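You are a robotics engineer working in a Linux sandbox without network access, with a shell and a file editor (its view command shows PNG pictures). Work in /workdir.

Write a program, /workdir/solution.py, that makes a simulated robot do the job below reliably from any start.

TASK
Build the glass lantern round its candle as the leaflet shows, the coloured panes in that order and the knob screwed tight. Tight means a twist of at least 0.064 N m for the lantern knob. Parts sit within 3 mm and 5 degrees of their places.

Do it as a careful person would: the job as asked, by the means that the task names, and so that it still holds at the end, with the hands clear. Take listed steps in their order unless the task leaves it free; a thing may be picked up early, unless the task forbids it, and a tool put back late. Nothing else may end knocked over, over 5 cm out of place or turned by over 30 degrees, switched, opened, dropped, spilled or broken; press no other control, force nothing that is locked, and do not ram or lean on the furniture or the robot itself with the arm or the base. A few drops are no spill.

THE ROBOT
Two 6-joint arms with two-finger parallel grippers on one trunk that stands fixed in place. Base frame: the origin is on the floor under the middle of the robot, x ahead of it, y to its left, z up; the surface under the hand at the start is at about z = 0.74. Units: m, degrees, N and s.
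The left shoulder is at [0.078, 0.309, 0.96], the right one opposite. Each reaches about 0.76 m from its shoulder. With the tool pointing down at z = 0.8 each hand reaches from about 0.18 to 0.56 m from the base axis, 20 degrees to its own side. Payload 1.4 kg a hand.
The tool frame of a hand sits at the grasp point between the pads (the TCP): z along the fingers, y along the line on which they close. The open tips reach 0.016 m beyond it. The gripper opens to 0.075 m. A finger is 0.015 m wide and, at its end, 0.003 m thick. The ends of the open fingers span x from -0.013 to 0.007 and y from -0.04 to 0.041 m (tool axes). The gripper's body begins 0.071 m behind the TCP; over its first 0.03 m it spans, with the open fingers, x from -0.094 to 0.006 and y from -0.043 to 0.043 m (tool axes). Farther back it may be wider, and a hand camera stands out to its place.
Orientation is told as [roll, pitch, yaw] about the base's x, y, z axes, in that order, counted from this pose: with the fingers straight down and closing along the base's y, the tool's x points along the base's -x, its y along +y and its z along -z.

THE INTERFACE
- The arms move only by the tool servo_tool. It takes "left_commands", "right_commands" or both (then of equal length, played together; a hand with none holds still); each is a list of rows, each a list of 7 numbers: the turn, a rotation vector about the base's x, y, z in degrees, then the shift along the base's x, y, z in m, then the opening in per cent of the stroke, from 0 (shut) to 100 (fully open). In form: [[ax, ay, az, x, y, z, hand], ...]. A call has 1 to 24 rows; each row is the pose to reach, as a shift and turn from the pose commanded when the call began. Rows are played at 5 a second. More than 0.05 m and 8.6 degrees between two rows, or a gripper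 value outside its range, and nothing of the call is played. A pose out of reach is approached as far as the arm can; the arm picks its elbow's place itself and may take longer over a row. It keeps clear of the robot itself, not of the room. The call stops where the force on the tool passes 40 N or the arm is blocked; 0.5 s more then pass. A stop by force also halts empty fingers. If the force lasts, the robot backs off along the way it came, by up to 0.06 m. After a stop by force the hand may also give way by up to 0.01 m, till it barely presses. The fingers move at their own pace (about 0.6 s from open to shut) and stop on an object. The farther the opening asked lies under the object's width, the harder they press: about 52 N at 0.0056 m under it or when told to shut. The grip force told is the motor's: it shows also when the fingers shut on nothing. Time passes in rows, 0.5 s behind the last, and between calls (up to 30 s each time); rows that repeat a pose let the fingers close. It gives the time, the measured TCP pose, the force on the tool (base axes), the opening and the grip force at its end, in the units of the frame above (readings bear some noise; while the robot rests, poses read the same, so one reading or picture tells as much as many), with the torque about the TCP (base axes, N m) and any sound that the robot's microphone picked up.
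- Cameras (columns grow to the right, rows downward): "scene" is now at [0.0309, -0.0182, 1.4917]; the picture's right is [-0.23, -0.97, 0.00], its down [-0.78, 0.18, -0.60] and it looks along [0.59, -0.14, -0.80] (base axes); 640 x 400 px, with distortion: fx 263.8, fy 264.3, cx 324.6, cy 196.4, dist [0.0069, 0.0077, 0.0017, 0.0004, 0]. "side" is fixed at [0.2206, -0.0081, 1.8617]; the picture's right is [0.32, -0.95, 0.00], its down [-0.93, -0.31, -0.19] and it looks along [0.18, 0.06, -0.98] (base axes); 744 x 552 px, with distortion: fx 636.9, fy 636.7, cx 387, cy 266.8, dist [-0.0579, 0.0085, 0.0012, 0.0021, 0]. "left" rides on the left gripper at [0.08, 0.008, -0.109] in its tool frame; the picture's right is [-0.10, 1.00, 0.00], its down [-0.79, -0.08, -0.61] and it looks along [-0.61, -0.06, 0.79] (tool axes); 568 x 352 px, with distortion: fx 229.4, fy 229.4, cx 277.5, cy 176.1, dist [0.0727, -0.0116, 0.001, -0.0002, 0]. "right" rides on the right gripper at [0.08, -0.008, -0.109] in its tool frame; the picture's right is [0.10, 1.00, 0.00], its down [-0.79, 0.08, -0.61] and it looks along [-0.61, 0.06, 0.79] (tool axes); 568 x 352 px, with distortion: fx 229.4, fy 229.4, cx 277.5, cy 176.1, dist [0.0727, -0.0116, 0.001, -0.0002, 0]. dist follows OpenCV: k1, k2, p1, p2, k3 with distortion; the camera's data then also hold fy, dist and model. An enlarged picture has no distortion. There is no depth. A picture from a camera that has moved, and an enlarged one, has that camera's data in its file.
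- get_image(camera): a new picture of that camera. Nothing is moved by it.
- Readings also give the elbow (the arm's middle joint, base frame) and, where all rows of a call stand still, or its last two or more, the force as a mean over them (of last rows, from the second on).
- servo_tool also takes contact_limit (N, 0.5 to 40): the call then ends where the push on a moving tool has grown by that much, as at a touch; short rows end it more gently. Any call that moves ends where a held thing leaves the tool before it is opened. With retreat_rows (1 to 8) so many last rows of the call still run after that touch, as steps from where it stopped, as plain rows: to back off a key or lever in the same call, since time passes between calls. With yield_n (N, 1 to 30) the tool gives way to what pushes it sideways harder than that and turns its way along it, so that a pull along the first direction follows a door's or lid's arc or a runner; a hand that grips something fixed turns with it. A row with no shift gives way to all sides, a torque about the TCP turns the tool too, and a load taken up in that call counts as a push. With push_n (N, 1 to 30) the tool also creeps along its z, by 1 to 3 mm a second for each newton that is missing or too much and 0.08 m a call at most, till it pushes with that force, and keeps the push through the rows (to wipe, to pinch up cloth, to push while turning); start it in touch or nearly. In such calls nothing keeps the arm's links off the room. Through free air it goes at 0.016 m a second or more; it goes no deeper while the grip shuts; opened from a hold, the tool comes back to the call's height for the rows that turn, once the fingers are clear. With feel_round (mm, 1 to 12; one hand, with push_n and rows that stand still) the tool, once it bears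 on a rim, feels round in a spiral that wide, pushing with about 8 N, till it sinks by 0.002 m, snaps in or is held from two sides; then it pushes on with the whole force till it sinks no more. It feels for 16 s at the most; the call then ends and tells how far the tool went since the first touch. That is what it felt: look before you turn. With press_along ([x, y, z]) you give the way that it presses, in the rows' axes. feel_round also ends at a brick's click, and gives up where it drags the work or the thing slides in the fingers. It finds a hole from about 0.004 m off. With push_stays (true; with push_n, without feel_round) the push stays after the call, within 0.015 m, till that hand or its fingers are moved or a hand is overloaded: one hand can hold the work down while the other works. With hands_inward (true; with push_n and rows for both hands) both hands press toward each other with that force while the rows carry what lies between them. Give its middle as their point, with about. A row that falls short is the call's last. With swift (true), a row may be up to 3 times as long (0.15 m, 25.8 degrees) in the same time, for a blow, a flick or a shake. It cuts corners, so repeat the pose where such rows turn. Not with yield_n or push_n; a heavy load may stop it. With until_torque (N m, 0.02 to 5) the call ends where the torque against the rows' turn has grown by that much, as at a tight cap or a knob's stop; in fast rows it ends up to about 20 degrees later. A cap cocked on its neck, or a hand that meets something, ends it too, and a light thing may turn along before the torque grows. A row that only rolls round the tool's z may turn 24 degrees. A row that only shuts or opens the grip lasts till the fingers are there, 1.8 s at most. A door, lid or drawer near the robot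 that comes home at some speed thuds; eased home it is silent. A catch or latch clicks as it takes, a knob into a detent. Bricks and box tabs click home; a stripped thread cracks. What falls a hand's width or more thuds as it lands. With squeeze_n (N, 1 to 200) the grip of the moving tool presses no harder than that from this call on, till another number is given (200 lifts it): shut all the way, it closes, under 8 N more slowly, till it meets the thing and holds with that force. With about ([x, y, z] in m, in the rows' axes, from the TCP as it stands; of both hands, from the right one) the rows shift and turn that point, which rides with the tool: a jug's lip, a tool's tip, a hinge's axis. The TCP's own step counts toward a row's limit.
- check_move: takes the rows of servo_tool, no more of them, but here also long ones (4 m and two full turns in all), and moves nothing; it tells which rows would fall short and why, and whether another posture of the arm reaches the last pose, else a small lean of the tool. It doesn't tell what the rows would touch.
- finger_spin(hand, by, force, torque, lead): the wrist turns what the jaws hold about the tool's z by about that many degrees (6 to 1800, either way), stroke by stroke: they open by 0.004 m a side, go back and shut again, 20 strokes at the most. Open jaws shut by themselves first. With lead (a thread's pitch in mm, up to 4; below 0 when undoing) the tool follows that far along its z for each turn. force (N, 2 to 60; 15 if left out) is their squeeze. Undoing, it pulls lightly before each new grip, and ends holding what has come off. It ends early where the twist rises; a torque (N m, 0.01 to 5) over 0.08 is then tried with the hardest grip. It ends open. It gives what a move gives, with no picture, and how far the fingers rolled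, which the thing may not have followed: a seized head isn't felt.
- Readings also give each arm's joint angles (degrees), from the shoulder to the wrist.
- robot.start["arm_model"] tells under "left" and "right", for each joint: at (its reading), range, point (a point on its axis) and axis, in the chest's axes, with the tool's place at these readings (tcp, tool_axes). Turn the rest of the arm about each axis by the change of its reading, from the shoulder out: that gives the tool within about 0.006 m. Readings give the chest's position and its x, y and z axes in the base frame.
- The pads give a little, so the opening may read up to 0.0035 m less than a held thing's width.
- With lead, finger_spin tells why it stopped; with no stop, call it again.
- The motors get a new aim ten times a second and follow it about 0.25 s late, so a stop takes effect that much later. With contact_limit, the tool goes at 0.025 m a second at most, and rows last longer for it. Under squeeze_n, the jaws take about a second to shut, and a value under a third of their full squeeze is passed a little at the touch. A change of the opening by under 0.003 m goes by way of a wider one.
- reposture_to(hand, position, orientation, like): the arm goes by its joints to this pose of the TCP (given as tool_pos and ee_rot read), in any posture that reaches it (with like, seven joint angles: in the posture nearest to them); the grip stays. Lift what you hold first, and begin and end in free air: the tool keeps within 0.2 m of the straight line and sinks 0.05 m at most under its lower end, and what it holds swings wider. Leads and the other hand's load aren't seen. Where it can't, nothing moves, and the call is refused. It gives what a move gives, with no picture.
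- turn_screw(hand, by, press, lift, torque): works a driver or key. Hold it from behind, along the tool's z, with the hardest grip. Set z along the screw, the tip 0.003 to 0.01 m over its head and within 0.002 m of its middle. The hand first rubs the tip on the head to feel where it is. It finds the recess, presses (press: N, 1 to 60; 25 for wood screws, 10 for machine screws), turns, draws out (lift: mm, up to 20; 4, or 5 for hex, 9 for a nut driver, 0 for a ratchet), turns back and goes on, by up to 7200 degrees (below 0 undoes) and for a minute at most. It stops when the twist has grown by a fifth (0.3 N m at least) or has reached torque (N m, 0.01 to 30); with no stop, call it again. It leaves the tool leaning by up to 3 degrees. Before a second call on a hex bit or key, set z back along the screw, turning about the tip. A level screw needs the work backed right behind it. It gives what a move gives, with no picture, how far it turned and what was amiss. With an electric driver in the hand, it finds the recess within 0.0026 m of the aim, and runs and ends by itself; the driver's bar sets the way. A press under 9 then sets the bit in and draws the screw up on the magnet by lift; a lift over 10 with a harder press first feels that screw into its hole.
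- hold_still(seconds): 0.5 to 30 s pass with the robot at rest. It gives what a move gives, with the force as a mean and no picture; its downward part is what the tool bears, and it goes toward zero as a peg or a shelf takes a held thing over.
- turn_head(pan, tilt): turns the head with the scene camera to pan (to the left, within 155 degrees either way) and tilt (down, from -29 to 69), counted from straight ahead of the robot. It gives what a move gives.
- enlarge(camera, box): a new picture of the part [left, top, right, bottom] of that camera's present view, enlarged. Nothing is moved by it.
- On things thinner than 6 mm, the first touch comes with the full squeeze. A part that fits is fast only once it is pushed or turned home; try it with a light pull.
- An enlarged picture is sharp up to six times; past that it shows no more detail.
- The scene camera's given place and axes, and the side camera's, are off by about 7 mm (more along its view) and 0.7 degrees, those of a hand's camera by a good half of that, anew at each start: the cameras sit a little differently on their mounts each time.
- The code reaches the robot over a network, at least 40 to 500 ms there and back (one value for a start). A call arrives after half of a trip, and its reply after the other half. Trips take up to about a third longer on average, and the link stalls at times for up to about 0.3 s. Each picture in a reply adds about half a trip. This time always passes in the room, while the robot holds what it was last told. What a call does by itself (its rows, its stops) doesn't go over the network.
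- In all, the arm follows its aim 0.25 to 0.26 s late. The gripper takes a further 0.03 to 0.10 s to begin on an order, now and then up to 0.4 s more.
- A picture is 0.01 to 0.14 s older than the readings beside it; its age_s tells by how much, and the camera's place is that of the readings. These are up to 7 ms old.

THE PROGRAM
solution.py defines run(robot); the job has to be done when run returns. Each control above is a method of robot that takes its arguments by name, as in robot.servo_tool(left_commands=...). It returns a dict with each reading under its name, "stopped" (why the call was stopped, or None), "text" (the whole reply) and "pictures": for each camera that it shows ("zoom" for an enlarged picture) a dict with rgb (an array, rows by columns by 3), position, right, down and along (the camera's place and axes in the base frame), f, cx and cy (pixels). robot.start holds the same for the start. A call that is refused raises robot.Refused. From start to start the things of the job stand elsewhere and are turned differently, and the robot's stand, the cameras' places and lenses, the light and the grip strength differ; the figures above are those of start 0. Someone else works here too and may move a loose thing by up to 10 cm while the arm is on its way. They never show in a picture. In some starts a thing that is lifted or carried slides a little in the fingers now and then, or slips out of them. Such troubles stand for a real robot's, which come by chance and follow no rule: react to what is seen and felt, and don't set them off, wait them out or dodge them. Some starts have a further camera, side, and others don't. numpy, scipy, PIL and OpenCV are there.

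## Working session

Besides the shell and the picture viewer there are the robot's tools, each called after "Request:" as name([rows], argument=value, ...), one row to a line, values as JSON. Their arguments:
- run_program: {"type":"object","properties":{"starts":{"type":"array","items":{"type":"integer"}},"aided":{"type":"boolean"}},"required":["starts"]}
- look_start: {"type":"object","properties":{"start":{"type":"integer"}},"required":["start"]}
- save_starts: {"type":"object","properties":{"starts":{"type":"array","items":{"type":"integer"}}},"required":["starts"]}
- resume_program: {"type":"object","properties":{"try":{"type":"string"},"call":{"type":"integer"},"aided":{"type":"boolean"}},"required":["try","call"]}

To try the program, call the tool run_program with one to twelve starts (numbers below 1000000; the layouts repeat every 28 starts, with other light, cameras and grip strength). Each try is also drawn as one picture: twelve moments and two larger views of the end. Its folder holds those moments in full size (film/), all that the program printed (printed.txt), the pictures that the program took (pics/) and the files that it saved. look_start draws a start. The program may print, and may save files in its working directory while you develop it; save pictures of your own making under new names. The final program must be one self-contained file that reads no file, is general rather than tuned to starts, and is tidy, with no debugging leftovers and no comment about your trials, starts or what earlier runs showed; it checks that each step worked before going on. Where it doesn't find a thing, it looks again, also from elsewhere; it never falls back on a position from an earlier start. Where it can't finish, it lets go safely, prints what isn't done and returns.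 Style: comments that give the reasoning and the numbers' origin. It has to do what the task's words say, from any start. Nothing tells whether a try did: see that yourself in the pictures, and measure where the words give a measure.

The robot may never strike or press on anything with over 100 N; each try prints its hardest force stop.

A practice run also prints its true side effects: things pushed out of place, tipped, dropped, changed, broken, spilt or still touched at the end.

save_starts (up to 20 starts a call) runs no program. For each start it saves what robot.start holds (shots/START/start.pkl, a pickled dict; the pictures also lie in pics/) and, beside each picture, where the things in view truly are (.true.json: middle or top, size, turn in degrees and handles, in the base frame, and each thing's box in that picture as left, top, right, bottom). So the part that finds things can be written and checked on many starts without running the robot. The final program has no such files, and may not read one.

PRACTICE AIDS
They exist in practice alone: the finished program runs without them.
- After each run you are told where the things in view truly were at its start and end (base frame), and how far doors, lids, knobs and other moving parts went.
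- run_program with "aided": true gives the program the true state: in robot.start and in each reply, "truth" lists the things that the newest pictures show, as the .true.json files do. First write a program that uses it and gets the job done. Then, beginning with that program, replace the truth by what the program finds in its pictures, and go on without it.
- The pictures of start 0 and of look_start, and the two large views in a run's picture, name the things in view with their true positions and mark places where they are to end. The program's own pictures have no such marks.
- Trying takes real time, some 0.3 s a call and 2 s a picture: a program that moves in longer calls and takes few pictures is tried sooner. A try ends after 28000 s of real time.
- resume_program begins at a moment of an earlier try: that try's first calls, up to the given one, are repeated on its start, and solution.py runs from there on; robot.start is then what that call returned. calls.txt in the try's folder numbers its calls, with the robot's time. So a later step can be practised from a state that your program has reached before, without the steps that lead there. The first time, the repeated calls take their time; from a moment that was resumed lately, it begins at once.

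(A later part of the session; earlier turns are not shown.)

```bash
cd /workdir; cat src/00_head* src/80_plan*
```

```text
"""Builds the glass lantern round its candle.

The leaflet's steps: cup, candle, four posts, the blue and green panes,
the yellow and red panes, roof, knob.

The parts fit to half a millimetre, while the arms are soft and their readings
are millimetres and degrees off. So no move is taken on trust:
- The outlines of the parts are fitted to enlarged pictures. One filter turns
  the fits into the parts' poses and into the robot's own errors.
- A part is brought over its sockets while both hands and the head watch it, and
  is then lowered lightly. It counts as fitted only once it is seen to sit there.
- If the hands can't reach over all four sides of the base where it stands,
  the empty base is first slid to where they can.
- After any mishap the hands draw back, things are looked for anew,
  and the step is tried again.

Units are metres and radians, unless a comment says otherwise. A pose is a 4 x 4
matrix; a twist is a small turn (three numbers) followed by a shift (three more).
"""
from collections import Counter, namedtuple
from contextlib import contextmanager, suppress
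from functools import lru_cache
from itertools import permutations, product

import cv2
import numpy as np
from scipy.sparse.csgraph import dijkstra
from scipy.spatial import KDTree
from scipy.spatial.transform import Rotation


# ---------------------------------------------------------------- planning
# A hand keeps its tilt from taking a part to seating it, and reaches little at the
# height of the posts' tops. "Ease" is 1 with room all round and under 0 where it can't.

EASY = 0.65
SPOT_SCALE = np.array([1, 1, 0.1])    # of x, y and yaw: the base's corners go 0.1 m per radian
# Of links and fingers in the grip, before it and lifted. Only the grip is met to a millimetre.
AMPLE_GAPS = np.array([[14, 3.5], [14, 12], [14, 12]]) * MM
HEADROOM = 38 * MM                    # over a socket's mouth, for the hops


def stand_off(tool):
    """Where the open fingers are clear of the part that they hold at that pose."""
    return shifted(tool @ pose(p=(0, 0, -20 * MM)), 40 * MM * UP)


def standing(spots):
    """Poses on the table for rows of x, y and yaw."""
    spots = np.asarray(spots)
    T = np.tile(placed(0, 0, TABLE), (len(spots), 1, 1))
    T[:, :3, :3], T[:, :2, 3] = Rotation.from_rotvec(np.outer(spots[:, 2], UP)).as_matrix(), spots[:, :2]
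    return T


def spot_of(thing):
    return np.r_[thing.pose[:2, 3], heading(thing.pose)]


class Planner(Kit):
    @contextmanager
    def supposing(self):
        """Inside, the things may be put anywhere in thought."""
        real = [(thing, dict(vars(thing))) for thing in self.things]
        yield
        for thing, state in real:
            vars(thing).update(state)

    def ease(self, arm, tools, opening, lift):
        """How well the hand gets to each of the tool poses, and from there lift higher."""
        postures = arm.posture(np.stack([tools, stand_off(tools), shifted(tools, UP * lift)], -3))
        ease = np.minimum(arm.room(postures).min(-1) / (15 * DEG), 1)
        reached = ease > 0
        if reached.any():
            gaps = self.gaps(arm, postures[reached].reshape(-1, 6), opening, alone=True).reshape(-1, 3, 2)
            share = ((gaps - [0, 1 * MM]) / AMPLE_GAPS).min((1, 2))
            ease[reached] *= np.sign(share) * np.abs(share).clip(0, 1) ** 0.5
        return ease

    def setting_ease(self, arm, part, grips, T=None):
        """The ease of setting the part in its seat, or down at T, for each of its turns and each grip."""
        if T is not None:
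            return self.ease(arm, (T @ part.turns)[:, None] @ grips, part.opening, HEADROOM)
        tools = (shifted(part.target, part.short * UP) @ part.turns)[:, None] @ grips
        ease = self.ease(arm, tools, part.opening, part.depth + HEADROOM)
        if part is self.knob:    # it must go on clockwise from there, by 60 degrees or better 120
            onward = np.minimum.accumulate([np.roll(ease, k, 0) for k in range(9)])
            ease = np.where(onward[4] > 0, onward[4:].clip(0).mean(0), -1)
        return ease

    def best_turn(self, arm, tools, ease):
        """Among equally easy tool poses, the one with the straightest wrist."""
        return np.argmax(ease - 0.05 * np.nan_to_num(norm(arm.posture(tools)[:, 4:], axis=1)))

    def plan(self, part, T=None):
        """The ease, arm and grip with which the part is best taken to its seat, or to T."""
        usable, options = part.rescue == part.fallen, []
        grips, merits = part.grips[usable], part.merits[usable]
        for arm in self.arms.values():
            tools = (part.pose @ part.turns)[:, None] @ grips
            take = self.ease(arm, tools, part.opening, 50 * MM)
            both = take.max(0)
            can = both > 0
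            both[can] = np.minimum(both[can], self.setting_ease(arm, part, grips[can], T).max(0))
            g = np.argmax(both * merits)
            grip = part.turns[self.best_turn(arm, tools[:, g], take[:, g])] @ grips[g]
            options.append((both[g] * merits[g], arm, grip))
        return best_of(options)

    def share_out_corners(self):
        """The far corners come first, so that no hand has to reach over a standing
        post, and each gets the post that is best taken there."""
        seats = [placed(x * MM, y * MM, (BASE_TOP - TENON) * MM) for x, y in rectangle(PITCH)]
        hand = min(SIDE, key=lambda hand: norm(self.post_holder.pose[:3, 3] - shoulder(hand)))
        seats.sort(key=lambda seat: -norm((self.base.pose @ seat)[:3, 3] - shoulder(hand)))
        for k, seat in enumerate(seats):
            for post in self.posts[k:]:
                post.seat = seat
            self.posts[k:] = sorted(self.posts[k:], key=lambda post: -self.plan(post)[0])

    def share_out_sides(self, first):
        """The base looks alike from all four sides, so the leaflet's ring may begin at any."""
        for pane in self.panes:
            side = first + PANES_FROM_ABOVE.index(pane.shape.colour)
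            pane.seat = placed(0, 0, 0, side * np.pi / 2) @ placed(0, PITCH / 2 * MM, BASE_TOP * MM)

    def build_in_thought(self, parts, least):
        """Seats the parts in turn and gives the ease of the hardest, if that is over least."""
        ease = 1
        for part in parts:
            if ease > least:
                ease = min(ease, self.plan(part)[0])
            part.parent, part.value = part.host, part.seat
        return ease

    def best_ring(self, least=0):
        """The ease of the hardest pane, and the side where the ring begins for that."""
        options = []
        for first in range(4):
            with self.supposing():
                self.share_out_sides(first)
                options.append((self.build_in_thought(self.panes, least), first))
            least = max(least, options[-1][0])
        return best_of(options)

    def outlook(self, T, least):
        """The ease of the hardest of the large parts with the base at T, if that is over least."""
        with self.supposing():
            self.base.value, self.knob.known = T, False
            self.build_in_thought(self.parts[:6], 1)
            ease = self.best_ring(least)[0]
            return min(ease, self.plan(self.roof)[0]) if ease > least else ease

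    def elbow_room(self, part, spots, others, slant=0):
        """The gap between the part at each of the spots and each of the other things."""
        footprint = np.unique(apply(part.shape.slanted(slant), part.shape.hull)[:, :2].round(3), axis=0)
        rim = carried(standing(spots), at_height(footprint / MM, 8))
        gaps = [thing.shape.distance(apply(inv(thing.pose), rim)) for thing in others]
        return np.min(gaps + [self.on_table(rim) + 10 * MM], 2)

    def stations(self, movable):
        """Ways along which the base can slide, first to where a hand best reaches over all its
        sides; each with those of the movable things that stand in it."""
        steps = np.mgrid[-26:5, -16:19, -10:11].reshape(3, -1).T * 10 * MM
        steps = steps[np.argsort(norm(steps, axis=1))]
        spots = spot_of(self.base) + steps / SPOT_SCALE
        fixed = [thing for thing in self.things if thing.parent is None and thing not in [self.base, *movable]]
        gaps = self.elbow_room(self.base, spots, fixed).min(0)
        free = gaps >= min(6 * MM, gaps[0])
        spots, tree = spots[free], KDTree(steps[free])
        met = self.elbow_room(self.base, spots, movable)[:-1] < 10 * MM
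        toll = 1 + (12 * MM / gaps[free].clip(3 * MM)) ** 2 + 3 * met.sum(0)
        graph = tree.sparse_distance_matrix(tree, 18 * MM, output_type="coo_matrix").multiply(toll)
        lengths, before = dijkstra(graph, indices=0, return_predecessors=True)
        arm = min(self.arms.values(), key=lambda arm: norm(self.pane_holder.pose[:3, 3] - shoulder(arm.hand)))
        room = np.full(len(spots), 20 * DEG)
        grips = [grip_at((20, 0, 103), tilt) for tilt in range(30, 71, 10)]    # a few middling ones do for ranking
        for pane in self.panes:
            tools = standing(spots)[:, None, None] @ (pane.seat @ pane.turns)[:, None] @ grips
            both = [arm.room(arm.posture(shifted(tools, UP * z))) for z in (0, pane.depth + HEADROOM)]
            room = np.minimum(room, np.min(both, 0).max((1, 2)))
        merit = room - 0.5 * norm(spots[:, :2] - shoulder(arm.hand)[:2], axis=1) - 0.3 * lengths
        for _ in range(40):
            way = [merit.argmax()]
            if np.isfinite(merit.max()):
                while way[0]:
                    way.insert(0, before[way[0]])
                yield spots[way], [thing for thing, hit in zip(movable, met[:, way].any(1)) if hit]
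            merit[norm((spots - spots[way[-1]]) * SPOT_SCALE, axis=1) < 22 * MM] = -np.inf

    def handle(self, way):
        """The ease, arm and grip with which the base is best drawn along the way."""
        base, options = self.base, []
        upright = ~base.rescue & (base.grips[:, 2, 2] < -np.cos(36 * DEG))    # else no finger fits in the recess
        grips = (base.turns[:, None] @ base.grips[upright]).reshape(-1, 4, 4)
        with self.supposing():
            base.known = False
            for arm in self.arms.values():
                tools = standing([*way[::3], way[-1]])[:, None] @ grips
                ease = self.ease(arm, tools, base.opening, HOP).min(0)
                ease *= np.tile(base.merits[upright], len(base.turns))
                g = self.best_turn(arm, base.pose @ grips, ease)
                options.append((ease[g], arm, grips[g]))
        return best_of(options)

    def can_slide(self, way, met):
        with self.supposing():
            for part in met:
                ease, part.value = self.plan_aside(part, way)
                if ease < EASY / 2:
                    return False
            return self.handle(way)[0] > EASY / 3

    def plan_station(self, enough):
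        """The way along which the base is best moved, unless the ease is enough as it stands, and what must
        first get out of that way. A move has to gain a tenth, and as much again for each thing set aside."""
        best, choice = max(self.outlook(self.base.pose, 0), 0), (None, [])
        for way, met in self.stations([self.cup, self.candle, self.knob]) if best < enough else ():
            if best > EASY:
                break
            worth = 0.9 ** (1 + len(met))
            ease = worth * self.outlook(standing(way)[-1], best / worth)
            if ease > best and self.can_slide(way, met):
                best, choice = ease, (way, met)
        return choice

    def neighbours(self, part):
        return [thing for thing in self.things if thing.parent is None and thing is not part]

    def vacant(self, part, T):
        """Whether the part can stand on the table at T."""
        gap = self.elbow_room(part, [[*T[:2, 3], heading(T)]], self.neighbours(part)).min()
        return bool(T[2, 2] > np.cos(10 * DEG) and gap > 3 * MM)

    def free_spots(self, part, way=(), slant=0):
        """Poses on the table, off the base's way, where the part has room at that slant; near and roomy ones first."""
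        here = spot_of(part)
        yaws = np.arange(0, 360, 30) * DEG if slant else here[2:]
        spots = np.array([*product(np.arange(0.25, 0.62, 0.02), np.arange(-0.46, 0.46, 0.02), yaws)])
        gaps = self.elbow_room(part, spots, self.neighbours(part), slant).min(0)
        with self.supposing():
            for spot in way:
                self.base.value = standing([spot])[0]
                gaps = np.minimum(gaps, self.elbow_room(part, spots, [self.base], slant)[0])
        order = np.argsort(norm((spots - here)[:, :2], axis=1) - 8 * np.minimum(gaps, 45 * MM))
        return standing(spots[order[gaps[order] > 18 * MM]]) @ part.shape.slanted(slant)

    def plan_aside(self, part, way):
        """The ease and the pose of a free spot to which the part can be taken now, and from
        which it can be taken to its seat in its turn, once the base has gone the way."""
        best = 0, None
        for T in self.free_spots(part, way):
            with self.supposing():
                self.base.value, part.value = standing(way)[-1], T
                self.build_in_thought(self.parts[:self.parts.index(part)], 1)
                later = self.plan(part)[0]
            if later > best[0]:
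                best = best_of([best, (min(later, self.plan(part, T)[0]), T)])
            if best[0] > 0.8 * EASY:
                break
        return best

    def plan_righting(self, part):
        """The ease and the next pose on the table for a fallen part: upright if a hand turns it so far, else
        lying so that a hand then can. Posts and panes don't stand there, and go to their seats (None)."""
        def onward():
            ends = [None] if part in self.slender else self.free_spots(part)[:60:12]
            return best_of([(0, None)] + [(self.plan(part, T)[0], T) for T in ends])

        best = onward()
        for T in self.random.permutation(self.free_spots(part, slant=90)[:800])[:60]:
            if best[0] > EASY / 2:
                break
            now = 0.9 * self.plan(part, T)[0]    # a further move has to gain a tenth
            if now > best[0]:
                with self.supposing():
                    part.value = T
                    best = best_of([best, (min(now, 0.9 * onward()[0]), T)])
        return best
```

```bash
cd /workdir; cat src/90_job*
```

```text
# ---------------------------------------------------------------- the job

TIGHT = 0.064    # N m, as the task says


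class Job(Planner):

    # ------------------------------------------------------------ taking and setting down

    def check_place(self, arm, part):
        """Looks at a part that is to be taken. In its sockets too little of it
        may show; then they tell where it is."""
        if part.on_host and self.entered(part):
            self.sight(part, [arm.hand])
        elif not self.look(arm.hand, [part])[0]:
            raise Trouble(f"the {part.name} is not where it was")

    def close_in(self, arm, part, grip):
        """Gets the open fingers round the part. Someone may move it at any time, so the last act is a look."""
        slack = spread(3, (2.5, 2, 2.5))
        for count in range(7):
            self.check_place(arm, part)
            if norm(arm.miss(part.pose @ grip, np.eye(4), slack)[0]) < 1.2 + 0.2 * count:
                return
            arm.land(part.pose @ grip, np.eye(4), slack)
        raise Trouble(f"the fingers do not get round the {part.name}")

    def take(self, part, ease, arm, grip):
        if ease <= 0:
            raise Trouble(f"neither hand can take the {part.name} to its place")
        if not part.on_host:
            part.home = part.parent, part.value
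        self.park(arm.other)
        arm.opening = part.opening
        self.travel(arm, arm.posture(stand_off(part.pose @ grip)))
        part.unsettle(1, 1)
        self.check_place(arm, part)
        arm.glide(part.pose @ grip)
        self.close_in(arm, part, grip)
        arm.grip(0, squeeze_n=200)
        if not arm.holds(part):
            raise Trouble(f"the fingers missed the {part.name}")
        arm.load = part
        part.ride_on(arm)
        part.loosen(np.diag(spread(1, 1) ** 2))
        return arm

    def lift(self, arm, height):
        goal = shifted(arm.pose, height * UP)
        for _ in range(3):    # friction and the load take up part of the first try
            if goal[2, 3] - arm.pose[2, 3] > 12 * MM:
                arm.pursue(goal, 8 * MM)

    def lift_clear(self, arm, part):
        if norm((self.goal(part)[0] - part.pose)[:2, 3]) < 30 * MM:
            self.lift(arm, part.depth + HOP - self.height(part))
        else:
            self.lift(arm, TABLE + 55 * MM - part.hull[:, 2].min())

    def carry(self, arm, part, T=None):
        """Takes the held part over its seat, or over T; returns that pose, turned as suits the hand best."""
        for camera in ("scene", arm.hand):
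            self.look(camera, [part])
        self.park(arm.other)
        grip = inv(part.value)
        # The fingers' clearance is judged 3 mm higher, since the grip is only that near to the plan.
        ease = self.setting_ease(arm, part, shifted(grip, 3 * MM * UP)[None], T)[:, 0]
        if ease.max() <= -0.1:
            raise Trouble(f"the {part.name} is held so that its place is out of reach")
        poses, height = (part.target @ part.turns, part.depth) if T is None else (T @ part.turns, 0)
        T = poses[self.best_turn(arm, poses @ grip, ease)]
        self.travel(arm, arm.posture(shifted(T, (height + HEADROOM - 5 * MM) * UP) @ grip))
        part.loosen(part.jolt() / 9)
        return T

    def lower(self, arm, part, T):
        """Lowers the part to T or until it stops. Each stall presses about 4 N harder."""
        tool, stalls = T @ inv(part.value), 0
        while (before := (arm.pose - tool)[2, 3]) > 2 * MM and stalls < 2:
            step = min(25 * MM, before + 2 * MM)
            arm.pursue(shifted(tool, (before - step) * UP))
            stalls += before - (arm.pose - tool)[2, 3] < step / 3
        if before > 15 * MM:    # less may be an unseen slide in the fingers
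            raise Trouble(f"the {part.name} jams")

    def let_go(self, arm, part, host):
        arm.forget_spot()
        arm.glide(arm.pose)    # takes the strain off, or the hand would spring aside
        arm.load = None
        part.ride_on(host)
        arm.grip(part.opening)
        if host:    # it may sink the rest of the way, or stick
            sink = self.height(part) / 2
            part.value = part.value @ placed(0, 0, -sink)
            part.loosen(np.diag(spread(1, (1, 1, 1 + abs(sink) / MM)) ** 2))
        elif part.value[2, 2] < 0.5:    # on its side it may roll
            part.loosen(np.diag(spread(5, 5) ** 2))
        else:
            part.reset(standing([spot_of(part)])[0], spread(0.05, 0.1))
            part.unsettle(2, 3)
        arm.glide(stand_off(arm.pose))

    def put_down(self, arm, part, T):
        T = self.carry(arm, part, T)
        self.look(arm.hand, [part])
        self.lower(arm, part, T)
        self.let_go(arm, part, None)
        if not self.look(arm.hand, [part])[0]:
            raise Trouble(f"the {part.name} is not where it was put")

    # ------------------------------------------------------------ fitting a part

    def goal(self, part):
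        """The part's seat as its sockets really stand, and the things that bear them."""
        T, mouths = part.target, part.marks + part.depth * UP
        bearers = [part.host] + [other for other in self.parts if other.seated and other is not part]
        sockets = [(thing, point) for thing in bearers for point in apply(inv(T) @ thing.pose, thing.sockets)]
        guides, points = zip(*[min(sockets, key=lambda socket: norm(socket[1] - mouth)) for mouth in mouths])
        gaps = points - mouths
        yaw = np.cross(part.marks, gaps)[:, 2].sum() / ((part.marks ** 2).sum() + 1e-9)
        return T @ placed(*gaps.mean(0), yaw), list(guides)

    def height(self, part):
        return (inv(self.goal(part)[0]) @ part.pose)[2, 3]

    def entered(self, part):
        """Whether the part is in its sockets, however little."""
        T = inv(self.goal(part)[0]) @ part.pose
        return (norm(T[:2, 3]) < 10 * MM and T[2, 2] > np.cos(10 * DEG)
                and T[2, 3] < part.depth - min(3 * MM, part.depth / 6))

    def sits(self, part):
        """Whether the part is right down in all its sockets. These are measured to about 3 mm,
        and one that is missed leaves it 9 mm off or more. Posts and panes are judged by their
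        feet: they may lean until the roof gathers them."""
        gaps = apply(inv(part.likest(part.target, part.pose)) @ part.pose, part.marks) - part.marks
        return self.entered(part) and norm(gaps[:, :2], axis=1).max() < 8 * MM and gaps[:, 2].max() < 5 * MM

    def sight(self, part, cameras, strict=True):
        """Looks at the part and at what it goes into."""
        goal, guides = self.goal(part)
        things = list(dict.fromkeys([part.host.parent or part.host, *guides, part]))
        focus = np.r_[part.hull, apply(goal, part.shape.hull), part.host.hull]
        verdicts = np.array([self.look(camera, things, focus) for camera in cameras], object)
        for thing, seen in ((part.host, verdicts[:, :-1]), (part, verdicts[:, -1])):
            if strict and False in seen and True not in seen:
                raise Trouble(f"the {thing.name} is not where it should be")
        if strict and part.host is self.roof:
            self.check_roof(self.entered)

    def check_roof(self, test):
        """The knob takes on its thread at a touch, and lifts the roof if the hand then rises."""
        self.roof.seated = test(self.roof)
        if not self.roof.seated:
            raise Trouble("the roof has come off its pins")

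    def measure(self, arm, part):
        """Looks at the held part and its sockets, with the other hand from further
        places, until the doubt is well under the slack."""
        other = arm.other
        for count in range(3):
            self.sight(part, [arm.hand, "scene", other.hand])
            goal, guides = self.goal(part)
            to_tips = [goal[:3, :3] @ adjoint(pose(p=-tip))[3:] for tip in part.marks]
            doubts = np.array([A @ part.doubt(guide) @ A.T for A, guide in zip(to_tips, guides)])
            slack = goal[:3, :3].T / part.slack[3:, None]
            worst = np.sqrt(np.diagonal(slack @ doubts @ slack.T, 0, 1, 2).max())
            mouths = apply(goal, part.marks + part.depth * UP)
            if worst < 0.6 or count == 2 or not self.watch(other, mouths, doubts, slack):
                break

    def hover(self, arm, part, offset, slack, tries):
        """Lands the part at the offset from the mouths of its sockets until it is within slack, or touches."""
        def aim():
            return self.goal(part)[0] @ pose(p=offset + part.depth * UP), part.value, slack

        for count in range(tries):
            arm.land(*aim())
            if self.height(part) < part.depth + 0.3 * MM:
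                return
            if norm(arm.miss(*aim())[0]) < 1.3 + count / tries:
                self.sight(part, [arm.hand, "scene", arm.other.hand])
                if norm(arm.miss(*aim())[0]) < 1 + count / tries:
                    return

    def enter(self, arm, part):
        """Pecks at the sockets until the part goes in. A peck that misses presses with
        only 3 N, and shows as a part that has not sunk."""
        part.seat = inv(part.host.pose) @ self.carry(arm, part)
        part.host.unsettle(0.3, 0.5)
        self.sight(part, ["scene", arm.hand])
        # The first landing may be several millimetres out, so it stays well clear.
        self.hover(arm, part, (HEADROOM - HOP) * UP, part.slack * [4, 4, 4, 4, 4, 1.5], 4)
        for attempt in range(12):
            self.measure(arm, part)
            # Should the aim be off by a steady amount, later tries go round about it.
            aside = circle(5)[2 * attempt % 5] * part.slack[3:5] * (attempt > 1)
            self.hover(arm, part, np.r_[aside, 4 * MM], part.slack, 8)
            arm.dip(13 * MM, part.value)
            if self.height(part) < part.depth + 2 * MM:    # a slide in the fingers reads like that too
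                part.loosen(part.jolt() / 36)
                self.sight(part, [arm.hand, "scene", arm.other.hand], strict=False)
                if self.entered(part):
                    return
            arm.dip(-HOP, part.value)
            for thing in (part, *self.goal(part)[1]):
                thing.loosen(thing.jolt() / 100)
        raise Trouble(f"the {part.name} does not go in")

    def screw(self, arm, knob):
        """Turns the knob down stroke by stroke, with the hand swinging round it. The fingers are the
        torque limit: they slip at about 0.01 N m per newton of squeeze, so nothing is forced."""
        grip, facing = inv(knob.value), heading(knob.pose)
        grip[:3, 3] += apply(knob.grips[0], PAD) - apply(grip, PAD)    # undoes any slide

        def tools(yaws, press=0):
            return np.array([placed(*knob.pose[:3, 3] - press * UP, facing + yaw) @ grip for yaw in yaws])

        def reach(limit):
            yaws = np.linspace(0, limit, 16)
            postures = arm.posture(tools(yaws))
            clear = ((arm.room(postures) > min(8 * DEG, arm.room(postures[0]) / 2))
                     & (self.clearance(arm, postures, STROKE) > 3 * MM))
            return yaws[np.cumprod(clear[1:]).sum()]

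        def swing(start, end, press=0):
            """Returns the twist that is felt at its end."""
            arm.follow(arm.posture(tools(np.linspace(start, end, 30), press)), 24 * MM)
            return arm.reply[arm.hand + "_ft_torque"][2]

        def shut(squeeze):
            for _ in range(3):
                slack = spread(5, 3.5)
                if norm(arm.miss(tools([first])[0], np.eye(4), slack)[0]) > 1.5:
                    arm.land(tools([first])[0], np.eye(4), slack)
            arm.grip(0, squeeze_n=squeeze)
            if not arm.holds(knob):
                raise Trouble("the fingers missed the knob")

        self.park(arm.other)
        first, last = reach(75 * DEG), reach(-75 * DEG)
        arm.load = None
        knob.ride_on(self.roof)
        arm.forget_spot()
        arm.grip(0, squeeze_n=10)
        swing(0, last, 2 * MM)    # the thread takes before the fingers first open
        twists, squeeze = [0, 0], 10
        for _ in range(int(3600 * DEG / max(first - last, 30 * DEG))):    # it needs six turns
            arm.grip(knob.opening + 8 * MM)
            friction = abs(swing(last, first))    # the joints' own share of the reading
            arm.learn(arm.posture(tools([first])[0]), 0.5)
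            self.roof.unsettle(1, 2)
            knob.loosen(np.diag(spread(0.3, (0.1, 0.1, 0.7)) ** 2))
            self.sight(knob, [arm.hand, "scene"])
            if min(twists[-2:]) > 2 * TIGHT:
                swing(first, 0)
                if self.height(knob) > 2 * MM:
                    raise Trouble("the knob jams on its thread")
                return
            down = self.height(knob) < 0.45 * MM or max(twists[-2:]) > TIGHT
            squeeze = min(max(squeeze + 3 * (twists[-1] < 2 * TIGHT), 26), 40) if down else 10
            shut(squeeze)
            twists.append(swing(first, last, 2 * MM) - friction)
        raise Trouble("the knob does not get tight")

    def insert(self, arm, part):
        if not self.entered(part):
            self.enter(arm, part)
        part.seat = part.likest(part.seat, inv(part.host.pose) @ part.pose)
        if part is self.knob:
            self.screw(arm, part)
        else:
            self.lower(arm, part, shifted(part.target, part.short / 2 * UP))
        self.let_go(arm, part, part.host)
        part.host.unsettle(0.3, 0.5)
        self.sight(part, self.cameras)
        if not self.sits(part):
            raise Trouble(f"the {part.name} does not sit right")
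        if part is self.knob:
            self.check_roof(self.sits)

    def put_back(self, arm, part):
        """Returns the held part to where it was taken from, or else to a free spot."""
        host, T = part.home
        if host is None:
            spots = [] if part in self.slender else [T] * self.vacant(part, T) + [*self.free_spots(part)]
            spots += [*self.free_spots(part, slant=90)]
            grip = inv(part.value)[None]
            self.put_down(arm, part, next((T for T in spots if self.setting_ease(arm, part, grip, T).max() > 0), T))
            return
        meant = part.host, part.seat, part.depth
        part.host, part.seat, part.depth = host, T, host.sockets[0, 2] - T[2, 3]
        try:
            self.insert(arm, part)
        finally:
            part.host, part.seat, part.depth = meant

    # ------------------------------------------------------------ making room

    def move(self, part, T):
        arm = self.take(part, *self.plan(part, T))
        self.lift(arm, 35 * MM)
        self.put_down(arm, part, T)

    def set_aside(self, part, way, least):
        """Moves the part to a better spot on the table, if there is one with more than the least ease."""
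        ease, T = self.plan_aside(part, way)
        if ease > least:
            self.move(part, T)
        return ease > least

    def set_upright(self, part):
        for _ in range(3):    # from upside down it takes two moves
            if not part.fallen or (T := self.plan_righting(part)[1]) is None:
                return
            self.move(part, T)

    def shift_base(self, way):
        """Draws the base along the way, lifting a little so as not to add to its friction."""
        base = self.base
        arm = self.take(base, *self.handle(way))
        smooth = (np.r_[way[2:], way[-1:]] + way[1:] + way[:-1]) / 3
        for k, T in enumerate(standing([*smooth, *[way[-1]] * 6])):
            if k > len(smooth) and norm((T - base.pose)[:2, 3]) < 3 * MM:
                break
            arm.pursue(shifted(T, 1 * MM * UP) @ inv(base.value), 4 * MM)
            base.loosen(np.diag(spread(1, 1) ** 2))
            if self.look(arm.hand, [base])[0] is False:
                raise Trouble("the base does not follow the hand")
        self.let_go(arm, base, None)
        if not any([self.look(camera, [base])[0] for camera in (arm.hand, "scene")]):
            raise Trouble("the base is not where it was put")

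    def make_room(self):
        """Moves the empty base to where the hands reach over all its sides."""
        self.share_out_corners()
        self.share_out_sides(0)
        for enough in (EASY, EASY / 2, EASY / 2):    # a move may end worse than planned
            way, met = self.plan_station(enough)
            if way is None or not all(self.set_aside(part, way, 0) for part in met):
                return
            self.shift_base(way)
            self.share_out_corners()

    def fetch_nearer(self, part):
        """Sets a loose part elsewhere if it would be hard to fit from where it stands when its turn comes."""
        with self.supposing():
            self.build_in_thought(self.parts[:self.parts.index(part)], 1)
            ease = self.plan(part)[0]
        if part.parent is None and not part.fallen and part not in self.slender and ease < EASY / 3:
            self.set_aside(part, [spot_of(self.base)], max(2 * ease, 0))

    # ------------------------------------------------------------ when things go wrong

    def draw_back(self, arm):
        """Takes the hand out of whatever it was doing."""
        part = arm.load
        if part is self.base:
            self.let_go(arm, part, None)
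        elif part:
            self.lift_clear(arm, part)
        elif arm.pose[2, 3] < TABLE + 0.3:
            arm.forget_spot()
            arm.glide(arm.pose)
            arm.grip(arm.opening or arm.width + 18 * MM)
            for T in (stand_off(arm.pose), shifted(stand_off(arm.pose), 50 * MM * UP)):
                if arm.room(arm.posture(T)) > 0 and self.clearance(arm, arm.joints[None], arm.opening) < 30 * MM:
                    arm.glide(T)

    def lies_at(self, part, parent, T, within):
        """Whether the part is seen in that place. Its seat is not taken on one camera's word."""
        part.parent, part.known = parent, True
        part.reset(T, spread(0.5, 0.5))
        if parent is None:
            return not part.fallen and self.identify(part, "scene", [T], self.SURE)
        part.loosen(part.jolt())
        return (self.look("scene", [part])[0] and norm((inv(T) @ part.value)[:2, 3]) < within
                and (not part.on_host or self.inspect(part, "scene")))

    def locate(self, part):
        """Finds a part that has been handled: where it was last seen, fallen back, in its seat, or anywhere."""
        if not (part.known and self.lies_at(part, part.parent, part.value, np.inf)
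                or self.lies_at(part, *part.home, 4 * MM) or self.lies_at(part, part.host, part.seat, 4 * MM)):
            self.search(part, fallen=True)
            if self.entered(part):
                part.ride_on(part.host)

    def recover(self):
        """Gets the hands clear and finds out anew how things stand."""
        for arm in self.arms.values():
            if arm.load and not arm.holds(arm.load):
                arm.load.ride_on(None)
                arm.load.known, arm.load = arm.load is self.base, None
            self.draw_back(arm)
        lost = self.review()
        for thing in lost:    # before the arms sweep past it, if it shows
            if thing not in self.slender:
                self.find(thing, "scene", self.SURE)
        # A hand with a part makes way only if it must: what falls off the table is gone.
        self.park_all([arm for arm in self.arms.values() if not (arm.load and all(thing.known for thing in lost))])
        lost = self.review()
        handled = [part for part in self.parts if part.home and not part.seated and not part.held]
        for thing in lost:
            if thing not in handled:
                self.search(thing, fallen=thing in self.parts)
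        for part in handled:
            self.locate(part)
            part.seated = part is not self.knob and self.sits(part)

    def free_hands(self, but=()):
        for arm in self.arms.values():
            if arm.load and arm.load not in but:
                self.put_back(arm, arm.load)

    # ------------------------------------------------------------ the steps

    def fit_part(self, part):
        if self.review():
            raise Trouble("something has been moved")
        if not part.held:
            for other in self.undone:    # a later part, too, may lie in the way
                self.set_upright(other)
            if part is self.cup and part.parent is None:
                self.make_room()
            if part is self.posts[0]:    # the posts may bar the way to it
                self.fetch_nearer(self.knob)
            if part is self.panes[0] and part.parent is not self.base:
                self.share_out_sides(self.best_ring()[1])
            self.fetch_nearer(part)
            arm = self.take(part, *self.plan(part))
            if part is not self.knob or not self.entered(part):    # on its thread it would lift the roof
                self.lift_clear(arm, part)
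        self.insert(part.parent, part)
        part.seated = True

    @property
    def undone(self):
        return [part for part in self.parts if not part.seated]

    def persist(self):
        """Fits part after part, and tries again where that fails. After two tries with one grip, it takes
        another. The cup is always put back, since the base can only be moved while it is empty."""
        setbacks, shaken = Counter(), False
        while self.undone:
            part = self.undone[0]
            try:
                if shaken:
                    self.recover()
                    self.free_hands(but=[due for due in self.undone[:1] if setbacks[due] % 2 and due is not self.cup])
                else:
                    self.fit_part(part)
                shaken = False
            except self.mishaps as trouble:
                print(f"At the {part.name}: {trouble}.")
                setbacks[part], shaken = setbacks[part] + 1, True
                part.merits *= self.random.uniform(0.95, 1.05, len(part.merits))
                if setbacks[part] == 10:
                    raise Trouble(f"the {part.name} could not be fitted") from trouble

    def build(self):
        self.mishaps = Trouble, self.robot.Refused
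        try:
            try:
                self.survey()
            except self.mishaps:
                self.survey()
            self.persist()
        except self.mishaps as trouble:
            print(f"Giving up: {trouble}.")
            with suppress(*self.mishaps):
                if any(arm.load for arm in self.arms.values()):
                    self.recover()
                    self.free_hands()
        for arm in self.arms.values():
            with suppress(*self.mishaps):
                self.draw_back(arm)
        with suppress(*self.mishaps):
            self.park_all(self.arms.values())
        names = ", ".join(part.name for part in self.undone)
        print(f"Not fitted: {names}." if names else "The lantern is built and its knob is tight.")


def run(robot):
    Job(robot).build()
```

```bash
cd /workdir; cat src/60_scene* 
```

```text
# ---------------------------------------------------------------- the scene

class Thing(Frame):
    def __init__(self, belief, name, shape, sockets=()):
        super().__init__(belief, None, np.eye(4), np.zeros(6))
        self.name, self.shape = name, shape
        self.known = False
        self.rattle = spread(2, 3)    # how far a nudge moves it on its parent
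        count = shape.symmetry or 24
        self.turns = np.array([placed(0, 0, 0, 2 * np.pi * k / count) for k in range(count)])
        self.sockets = np.reshape(sockets, (-1, 3)) * MM    # where other parts enter it

    @property
    def hull(self):
        return apply(self.pose, self.shape.hull)

    def rides_on(self, arm):
        return self.parent is arm or isinstance(self.parent, Thing) and self.parent.rides_on(arm)

    def slide(self, degrees, mm):
        """Covariance of turning about the upright, and of shifting along the room's axes, so much."""
        root = adjoint(pose(self.pose[:3, :3].T)) * spread((0, 0, degrees), mm)
        return root @ root.T

    def unsettle(self, degrees, mm):
        """Allows that it has turned and slid on its level so much."""
        self.loosen(self.slide(degrees, (mm, mm, 0)))

    def suppose_at(self, T, eye):
        """Starts from a rough pose on the table. What has fallen may be tipped
        otherwise, and lie higher or lower along the line of sight from eye."""
        self.reset(T, spread(0.05, 0.1))
        self.unsettle(3, max(3, self.shape.radius / 14 / MM))    # about the steps of sweep()
        if eye is not None:
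            ray = apply(inv(T), eye) - self.shape.middle
            root = np.c_[adjoint(pose(p=self.shape.middle)) * spread(8, (1, 1, 4)),
                         np.r_[0, 0, 0, 15 * MM * ray / norm(ray)]]
            self.loosen(root @ root.T)

    def likest(self, T, other):
        """Of the poses that look like T, the one nearest to the other."""
        return max(T @ self.turns, key=lambda turned: (turned * other)[:3, :3].sum())

    def jolt(self):
        """Covariance of what a slide in the fingers or a nudge may do to its pose."""
        if isinstance(self.parent, Arm):
            root = adjoint(inv(self.value) @ pose(p=PAD)) * spread((1, 4, 1), (3, 0.7, 3))
            return root @ root.T + self.slide(0, (0, 0, 8))
        return np.diag(self.rattle ** 2) if self.parent else self.slide(4, (5, 5, 0))


def way_out(start, scale, clearance, random):
    """The end of a 5 cm leg that gains room fastest, if start is tight: the hand strays by up to 10 mm."""
    room = clearance(start[None])[0]
    if room > 20 * MM:
        return start
    legs = random.normal(size=(300, len(start)))
    legs *= 50 * MM / norm(legs, axis=1)[:, None] / scale
    gains = np.min([(clearance(start + share * legs) - room) / share ** 0.5 for share in (0.25, 0.5, 1)], 0)
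    return start + legs[gains.argmax()] * (gains.max() > 0)


def shortest_way(start, goal, scale, clearance, margin, random):
    """A few straight legs from start to goal, or None. scale turns the coordinates into
    metres. The way keeps margin clear, except where it leaves and nears its two ends."""
    ends = np.array([start, goal])
    at_ends = clearance(ends) - 2 * MM

    def spare(points):
        away = norm((points[:, None] - ends) * scale, axis=2)
        return clearance(points) - np.minimum(margin, (at_ends + 0.08 * away).min(1))

    def free(a, b):
        return spare(np.linspace(a, b, int(norm((b - a) * scale) / (10 * MM)) + 2)).min() >= 0

    if free(start, goal):
        return ends
    count = 500
    nodes = start + random.uniform(-0.1, 1.1, (count, 1)).clip(0, 1) * (goal - start)
    nodes += random.normal(size=nodes.shape) * random.uniform(0.005, 0.12, (count, 1)) / scale
    nodes = np.r_[ends, nodes[spare(nodes) > 3 * MM][:120]]
    lengths = norm((nodes[:, None] - nodes) * scale, axis=2) + 0.03    # a corner costs 3 cm
    checked = set()
    for _ in range(700):
        before = dijkstra(lengths, indices=1, return_predecessors=True)[1]
        if before[0] < 0:
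            break
        way = [0]
        while way[-1] != 1:
            way.append(before[way[-1]])
        for leg in zip(way, way[1:]):
            if leg not in checked and not free(*nodes[list(leg)]):
                lengths[leg] = lengths[leg[::-1]] = np.inf
                break
            checked.add(leg)
        else:
            return nodes[way]
    return None


class Scene:
    """The robot and the things round it: seeing them, and moving clear of them."""

    SEEN = 0.5    # a fit of the right thing has 0.6 to 0.95 of its samples on edges
    SURE = 0.63   # which it doesn't reach when it is taken to lie otherwise than it does
    JOINT_SCALE = np.array([0.5, 0.4, 0.35, 0.25, 0.2, 0.12])    # metres moved per radian

    def __init__(self, robot):
        self.robot, self.belief = robot, Belief()
        self.random = np.random.default_rng(0)
        self.lenses = robot.start["pictures"]
        self.arms = {hand: Arm(robot, self.belief, hand) for hand in SIDE}
        self.arms["right"].other, self.arms["left"].other = self.arms["left"], self.arms["right"]
        self.cameras = {hand: arm.camera for hand, arm in self.arms.items()}
        self.cameras["scene"] = Frame(self.belief, None, camera_pose(self.lenses["scene"]),
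                                      spread(0.7, (7, 7, 10)))
        self.trunk = trunk_shape()
        self.leaflet = Thing(self.belief, "leaflet", leaflet_shape())

    @property
    def things(self):
        return [thing for thing in self.belief.unknowns if isinstance(thing, Thing) and thing.known]

    # ------------------------------------------------------------ seeing

    def blinds(self, but=None, without=None):
        """A function that tells which points in the room are hidden from an eye.
        The glass is so dark that only other glass shows well through it."""
        solids = [(thing.shape, inv(thing.pose), 0.7 * MM) for thing in self.things
                  if thing is not but and not (but and but.shape.glass and thing.shape.glass)]
        arms = [arm for arm in self.arms.values() if arm is not without]
        solids += [(finger_shape(arm.width), inv(arm.pose), 1.5 * MM) for arm in arms]
        balls = np.concatenate([link_balls(arm.frames(arm.joints)) for arm in arms]) * [1, 1, 1, 1.2]

        def hidden(eye, points):
            rays, centres = points - eye, balls[:, :3] - eye
            nearest = (rays @ centres.T / (rays ** 2).sum(1)[:, None]).clip(0, 1)
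            through = norm(nearest[..., None] * rays[:, None] - centres, axis=2) < balls[:, 3]
            result = (through & (norm(centres, axis=1) > 30 * MM)).any(1)    # not its own housing
            for shape, into, grow in solids:
                result |= shape.hides(apply(into, eye), apply(into, points), grow)
            return result

        return hidden

    def picture(self, camera, focus, border=5 * MM):
        """An enlarged picture of the points in focus; None if they are out of view."""
        lens, points = self.lenses[camera], apply(inv(self.cameras[camera].pose), focus)
        points = points[points[:, 2] > 0.5 * norm(points, axis=1)]
        if not len(points):
            return None
        size = np.array(lens["rgb"].shape[1::-1])
        flat = points[:, :2] / points[:, 2:]
        bulge = 1 + lens.get("dist", [0])[0] * (flat ** 2).sum(1, keepdims=True)
        pixels = flat * bulge * lens["f"] + [lens["cx"], lens["cy"]]
        scale = lens["f"] / points[:, 2].mean()
        low, high = np.clip([pixels.min(0) - border * scale, pixels.max(0) + border * scale], 0, size)
        if (high - low).min() < 4:
            return None
        # At most six times, and at most 4 pixels a millimetre: beyond, edges look rounded.
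        half = size / 2 * np.clip(max(*(high - low + 4) / size, scale * MM / 4), 1 / 6, 1)
        middle = np.clip((low + high) / 2, half, size - half)
        box = np.rint(np.r_[middle - half, middle + half]).astype(int).tolist()
        return View(self.robot.enlarge(camera=camera, box=box)["pictures"]["zoom"])

    def try_fit(self, camera, view, thing, extra=0):
        frame, hidden = self.cameras[camera], self.blinds(thing)
        T = frame.pose
        return fit(thing.shape, view, inv(T) @ thing.pose, thing.doubt(frame) + extra,
                   lambda points: hidden(T[:3, 3], apply(T, points)), self.random)

    def look(self, camera, things, focus=None):
        """Measures the things in one picture. Returns for each True, False
        (it isn't where it should be) or None (that place doesn't show)."""
        frame = self.cameras[camera]
        doubt = np.sqrt(np.trace(things[0].doubt(frame)[3:, 3:]))
        focus = np.concatenate([thing.hull for thing in things]) if focus is None else focus
        view = self.picture(camera, focus, 5 * MM + 1.5 * doubt)
        verdicts = []
        for thing in things:
            result = view and self.try_fit(camera, view, thing)
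            if result and result.quality < 0.96:
                # It may have moved since it was last seen. That is believed if it
                # mends a good share of the samples that found no edge.
                moved = self.try_fit(camera, view, thing, thing.jolt())
                gain = min(0.08, 0.35 * (1 - result.quality)) + 4 / len(result.good)
                if moved and moved.quality > max(0.7, result.quality + gain):
                    thing.loosen(thing.jolt())
                    result = moved
            seen = result and bool(result.quality > self.SEEN)
            verdicts.append(seen if seen or (result and len(result.good) > 40) else None)
            if verdicts[-1]:
                thing.observe(frame, result.pose, result.information)
        return verdicts

    def overview(self):
        """Finds the blue table and the leaflet on it."""
        whole = self.picture("scene", block_shape(800, 1100, 270).hull + [0.55, 0, TABLE])
        blue = cv2.morphologyEx(whole.mask("table").astype(np.uint8), cv2.MORPH_OPEN, np.ones((3, 3)))
        contours = cv2.findContours(blue, cv2.RETR_EXTERNAL, cv2.CHAIN_APPROX_SIMPLE)[0]
        if not contours:
            raise Trouble("no table in sight")
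        largest = max(map(cv2.contourArea, contours))    # what stands on it may cut it in pieces
        pixels = np.concatenate([c[:, 0] for c in contours if cv2.contourArea(c) > 0.03 * largest])
        head = self.cameras["scene"].pose
        rays = np.c_[(pixels - whole.centre) / whole.f, np.ones(len(pixels))] @ head[:3, :3].T
        outline = head[:3, 3] + rays * (TABLE - head[2, 3]) / rays[:, 2:]
        self.table = cv2.boxPoints(cv2.minAreaRect(outline[:, :2].astype(np.float32)))
        # The leaflet is only kept clear of, so a rough place will do.
        for T in sweep(self.leaflet.shape, whole, head, [np.eye(4)], whole.mask("pale"), self.on_table)[:1]:
            self.leaflet.value, self.leaflet.known = T, True

    def on_table(self, points):
        """How far inside the table's rim the points are."""
        sides = np.roll(self.table, -1, 0) - self.table
        inward = sides[:, ::-1] * [-1, 1] / norm(sides, axis=1)[:, None]
        return ((points[..., None, :2] - self.table) * inward).sum(-1).min(-1)

    def identify(self, thing, camera, candidates, least, eye=None):
        """Gives the thing that one of the rough poses at which it fits best, if that is
        over least. For a thing that may have fallen, eye is where they were seen from."""
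        frame, fallen, thing.known = self.cameras[camera], eye is not None, False

        def trial(T, view=None):
            thing.suppose_at(T, eye)
            view = view or self.picture(camera, thing.hull, 25 * MM)
            result = view and self.try_fit(camera, view, thing)
            if not result or fallen and self.occupied(apply(frame.pose @ result.pose, thing.shape.middle)):
                return nothing
            # Among so many poses, some 17 samples will fit by chance.
            return result.quality - 17 / len(result.good), T, view, result

        best = nothing = 0, None, None, None
        for T in candidates:
            if fallen or best[0] < self.SURE:
                best = best_of([best, trial(T)])
        merit, T, view, result = best
        if fallen and result:    # the coarse search hardly tells which way a part points
            ways = frame.pose @ result.pose @ thing.shape.tumbles()
            merit, T, view, result = best_of([best] + [trial(T, view) for T in ways])
        if merit > least:
            thing.suppose_at(T, eye)
            thing.observe(frame, result.pose, result.information)
            thing.known = True
        return thing.known

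    def occupied(self, point):
        return any(thing.shape.distance(apply(inv(thing.pose), point)) < -3 * MM for thing in self.things)

    def find(self, thing, camera, least, beyond=0, fallen=False):
        """Searches the table for a thing, and so far beyond its rim."""
        thing.value, thing.known, thing.parent = thing.pose, False, None
        diagonals = np.linspace(self.table, np.roll(self.table, 2, 0), 9).reshape(-1, 2)
        view = self.picture(camera, np.insert(diagonals, 2, TABLE, 1), 20 * MM + beyond)
        if view is None:
            return False
        T = self.cameras[camera].pose
        wanted = view.mask(thing.shape.colour).astype(np.uint8)
        # What has fallen lies at any slant, and maybe on the base or a holder, which are under 30 mm high.
        rests = [shifted(thing.shape.slanted(degrees), 20 * MM * UP) for degrees in np.linspace(0, 180, 9)]
        for known in self.things:
            if known.parent is not thing and known.hull[:, 2].max() > TABLE + 30 * MM * fallen:
                outline = view.pixels(apply(inv(T), known.hull)).astype(np.int32)
                cv2.fillConvexPoly(wanted, cv2.convexHull(outline), 0)
        candidates = sweep(thing.shape, view, T, rests if fallen else [np.eye(4)], wanted,
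                           lambda spots: self.on_table(spots) + beyond)
        return self.identify(thing, camera, [thing.likest(candidate, thing.pose) for candidate in candidates],
                             least, T[:3, 3] if fallen else None)

    # ------------------------------------------------------------ moving

    def gaps(self, arm, postures, opening, load=None, alone=False):
        """For each posture, the least gap to anything else: of the arm's links, and of its fingers with
        the points of a load (in the tool's frame); alone, as if the other arm were out of the way."""
        frames = arm.frames(postures)
        links = link_balls(frames) + [0, 0, 0, 5 * MM]    # their corners stand out of the balls
        balls = [links, carried(frames[-1], finger_balls(opening))]
        if load is not None:
            balls.append(carried(frames[-1], np.c_[load, np.zeros(len(load))]))
        balls = np.concatenate(balls, 1)
        gaps = balls[..., 2] - TABLE
        solids = [(thing.shape, thing.pose) for thing in self.things if not thing.rides_on(arm)]
        for shape, T in solids + [(self.trunk, placed(0, 0, TABLE))]:
            near = norm(balls[..., :3] - apply(T, shape.middle), axis=-1) < shape.radius + balls[..., 3] + 0.06
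            if near.any():
                gaps[near] = np.minimum(gaps[near], shape.distance(apply(inv(T), balls[near][:, :3])))
        if not alone:
            other = arm.other
            frames = other.frames(other.joints)
            theirs = np.r_[link_balls(frames), carried(frames[-1], finger_balls(other.width)[::3])]
            apart = norm(balls[:, ::2, None, :3] - theirs[:, :3], axis=-1) - theirs[:, 3]
            # 25 mm more between the arms, or the robot's own guard would stop the move.
            gaps[:, ::2] = np.minimum(gaps[:, ::2], apart.min(-1) - 25 * MM)
        return np.stack([some.min(1) for some in np.split(gaps - balls[..., 3], [links.shape[1]], 1)], 1)

    def clearance(self, arm, postures, opening, load=None):
        """The least of the gaps; a joint's end counts like an obstacle, at 4 mm a degree."""
        return np.fmin(self.gaps(arm, postures, opening, load).min(1), (arm.room(postures) / DEG + 3) * 4 * MM)

    def travel(self, arm, posture):
        arm.order(posture)
        load = arm.load and apply(arm.load.value, arm.load.shape.hull)

        def clearance(postures):
            return self.clearance(arm, postures, max(arm.width, arm.opening), load)

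        ends = [way_out(end, self.JOINT_SCALE, clearance, self.random) for end in (arm.joints, posture)]
        for margin in np.array([25, 20, 15, 10, 6, 6]) * MM:
            way = shortest_way(*ends, self.JOINT_SCALE, clearance, margin, self.random)
            if way is not None:
                arm.forget_spot()
                arm.follow([*way, posture])
                arm.learn(posture, 0.7)
                return
        raise Trouble(f"no clear way for the {arm.hand} arm")

    def park(self, arm):
        """Folds the arm out to its own side, where it hides nothing from the head."""
        posture = np.array([60 * SIDE[arm.hand], -15, 10, -25, 0, 0]) * DEG
        if norm(arm.joints - posture) > 10 * DEG:
            self.travel(arm, posture)
        if not arm.in_step:
            arm.get_in_step()

    def park_all(self, arms):
        for arm in arms:
            with suppress(Trouble):    # the other arm may have to go first
                self.park(arm)
        for arm in arms:
            self.park(arm)

    def viewpoints(self, arm, focus, margin):
        """Clear postures in which the hand's camera has the point before it, past
        the fingertips, and where the camera then is."""
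        postures = self.random.uniform([-45, -30, -45, -110, -50, -70], [45, 60, 60, -10, 50, 70],
                                       (20000, 6)) * DEG
        postures[:, 0] += np.arctan2(*(focus - shoulder(arm.hand))[1::-1])
        cameras = arm.frames(postures)[-1] @ arm.camera.value
        x, y, z = np.einsum("nij,ni->jn", cameras[:, :3, :3], focus - cameras[:, :3, 3])
        fitting = np.flatnonzero((np.abs(z - 0.27) < 0.1) & (np.abs(x) < 0.4 * z)
                                 & (np.abs(y + 0.42 * z) < 0.12 * z))[:200]
        fitting = fitting[self.clearance(arm, postures[fitting], STROKE) > margin]
        return postures[fitting], cameras[fitting, :3, 3]

    def watch(self, arm, points, doubts, slack):
        """Puts a hand where its camera tells most about the points. doubts are their
        covariances, and slack takes an error into units of what is allowed."""
        hidden = self.blinds(without=arm)
        postures, eyes = self.viewpoints(arm, points.mean(0), 30 * MM)
        merits = []
        for posture, eye in zip(postures, eyes):
            rays = (points - eye) / norm(points - eye, axis=1)[:, None]
            # A picture places a point to about 0.2 mm across the line of sight.
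            told = (np.eye(3) - rays[:, None] * rays[..., None]) / (0.2 * MM) ** 2
            gain = (doubts - inv(inv(doubts) + told))[~hidden(eye, points - 15 * MM * rays)].sum(0)
            merits.append(np.trace(slack @ gain @ slack.T) / (1 + 0.05 * norm(posture - arm.joints))
                          / (1 + norm(points.mean(0) - eye)))
        for k in np.argsort(merits)[:-4:-1]:
            with suppress(Trouble):    # there may be no way to the best one
                if merits[k]:
                    self.travel(arm, postures[k])
                    return True
        return False

    def calibrate(self, arm, thing):
        """Looks at one thing from postures as unlike as can be, which tells the joints' errors apart."""
        used = []
        for margin in (60 * MM, 35 * MM, 35 * MM):
            postures, _ = self.viewpoints(arm, thing.hull.mean(0), margin)
            if len(postures):
                unlike = norm(postures[:, None] - used, axis=2).min(1) if used else -norm(postures[:, 4:], axis=1)
                used.append(postures[unlike.argmax()])
                self.travel(arm, used[-1])
                self.look(arm.hand, [thing])
```

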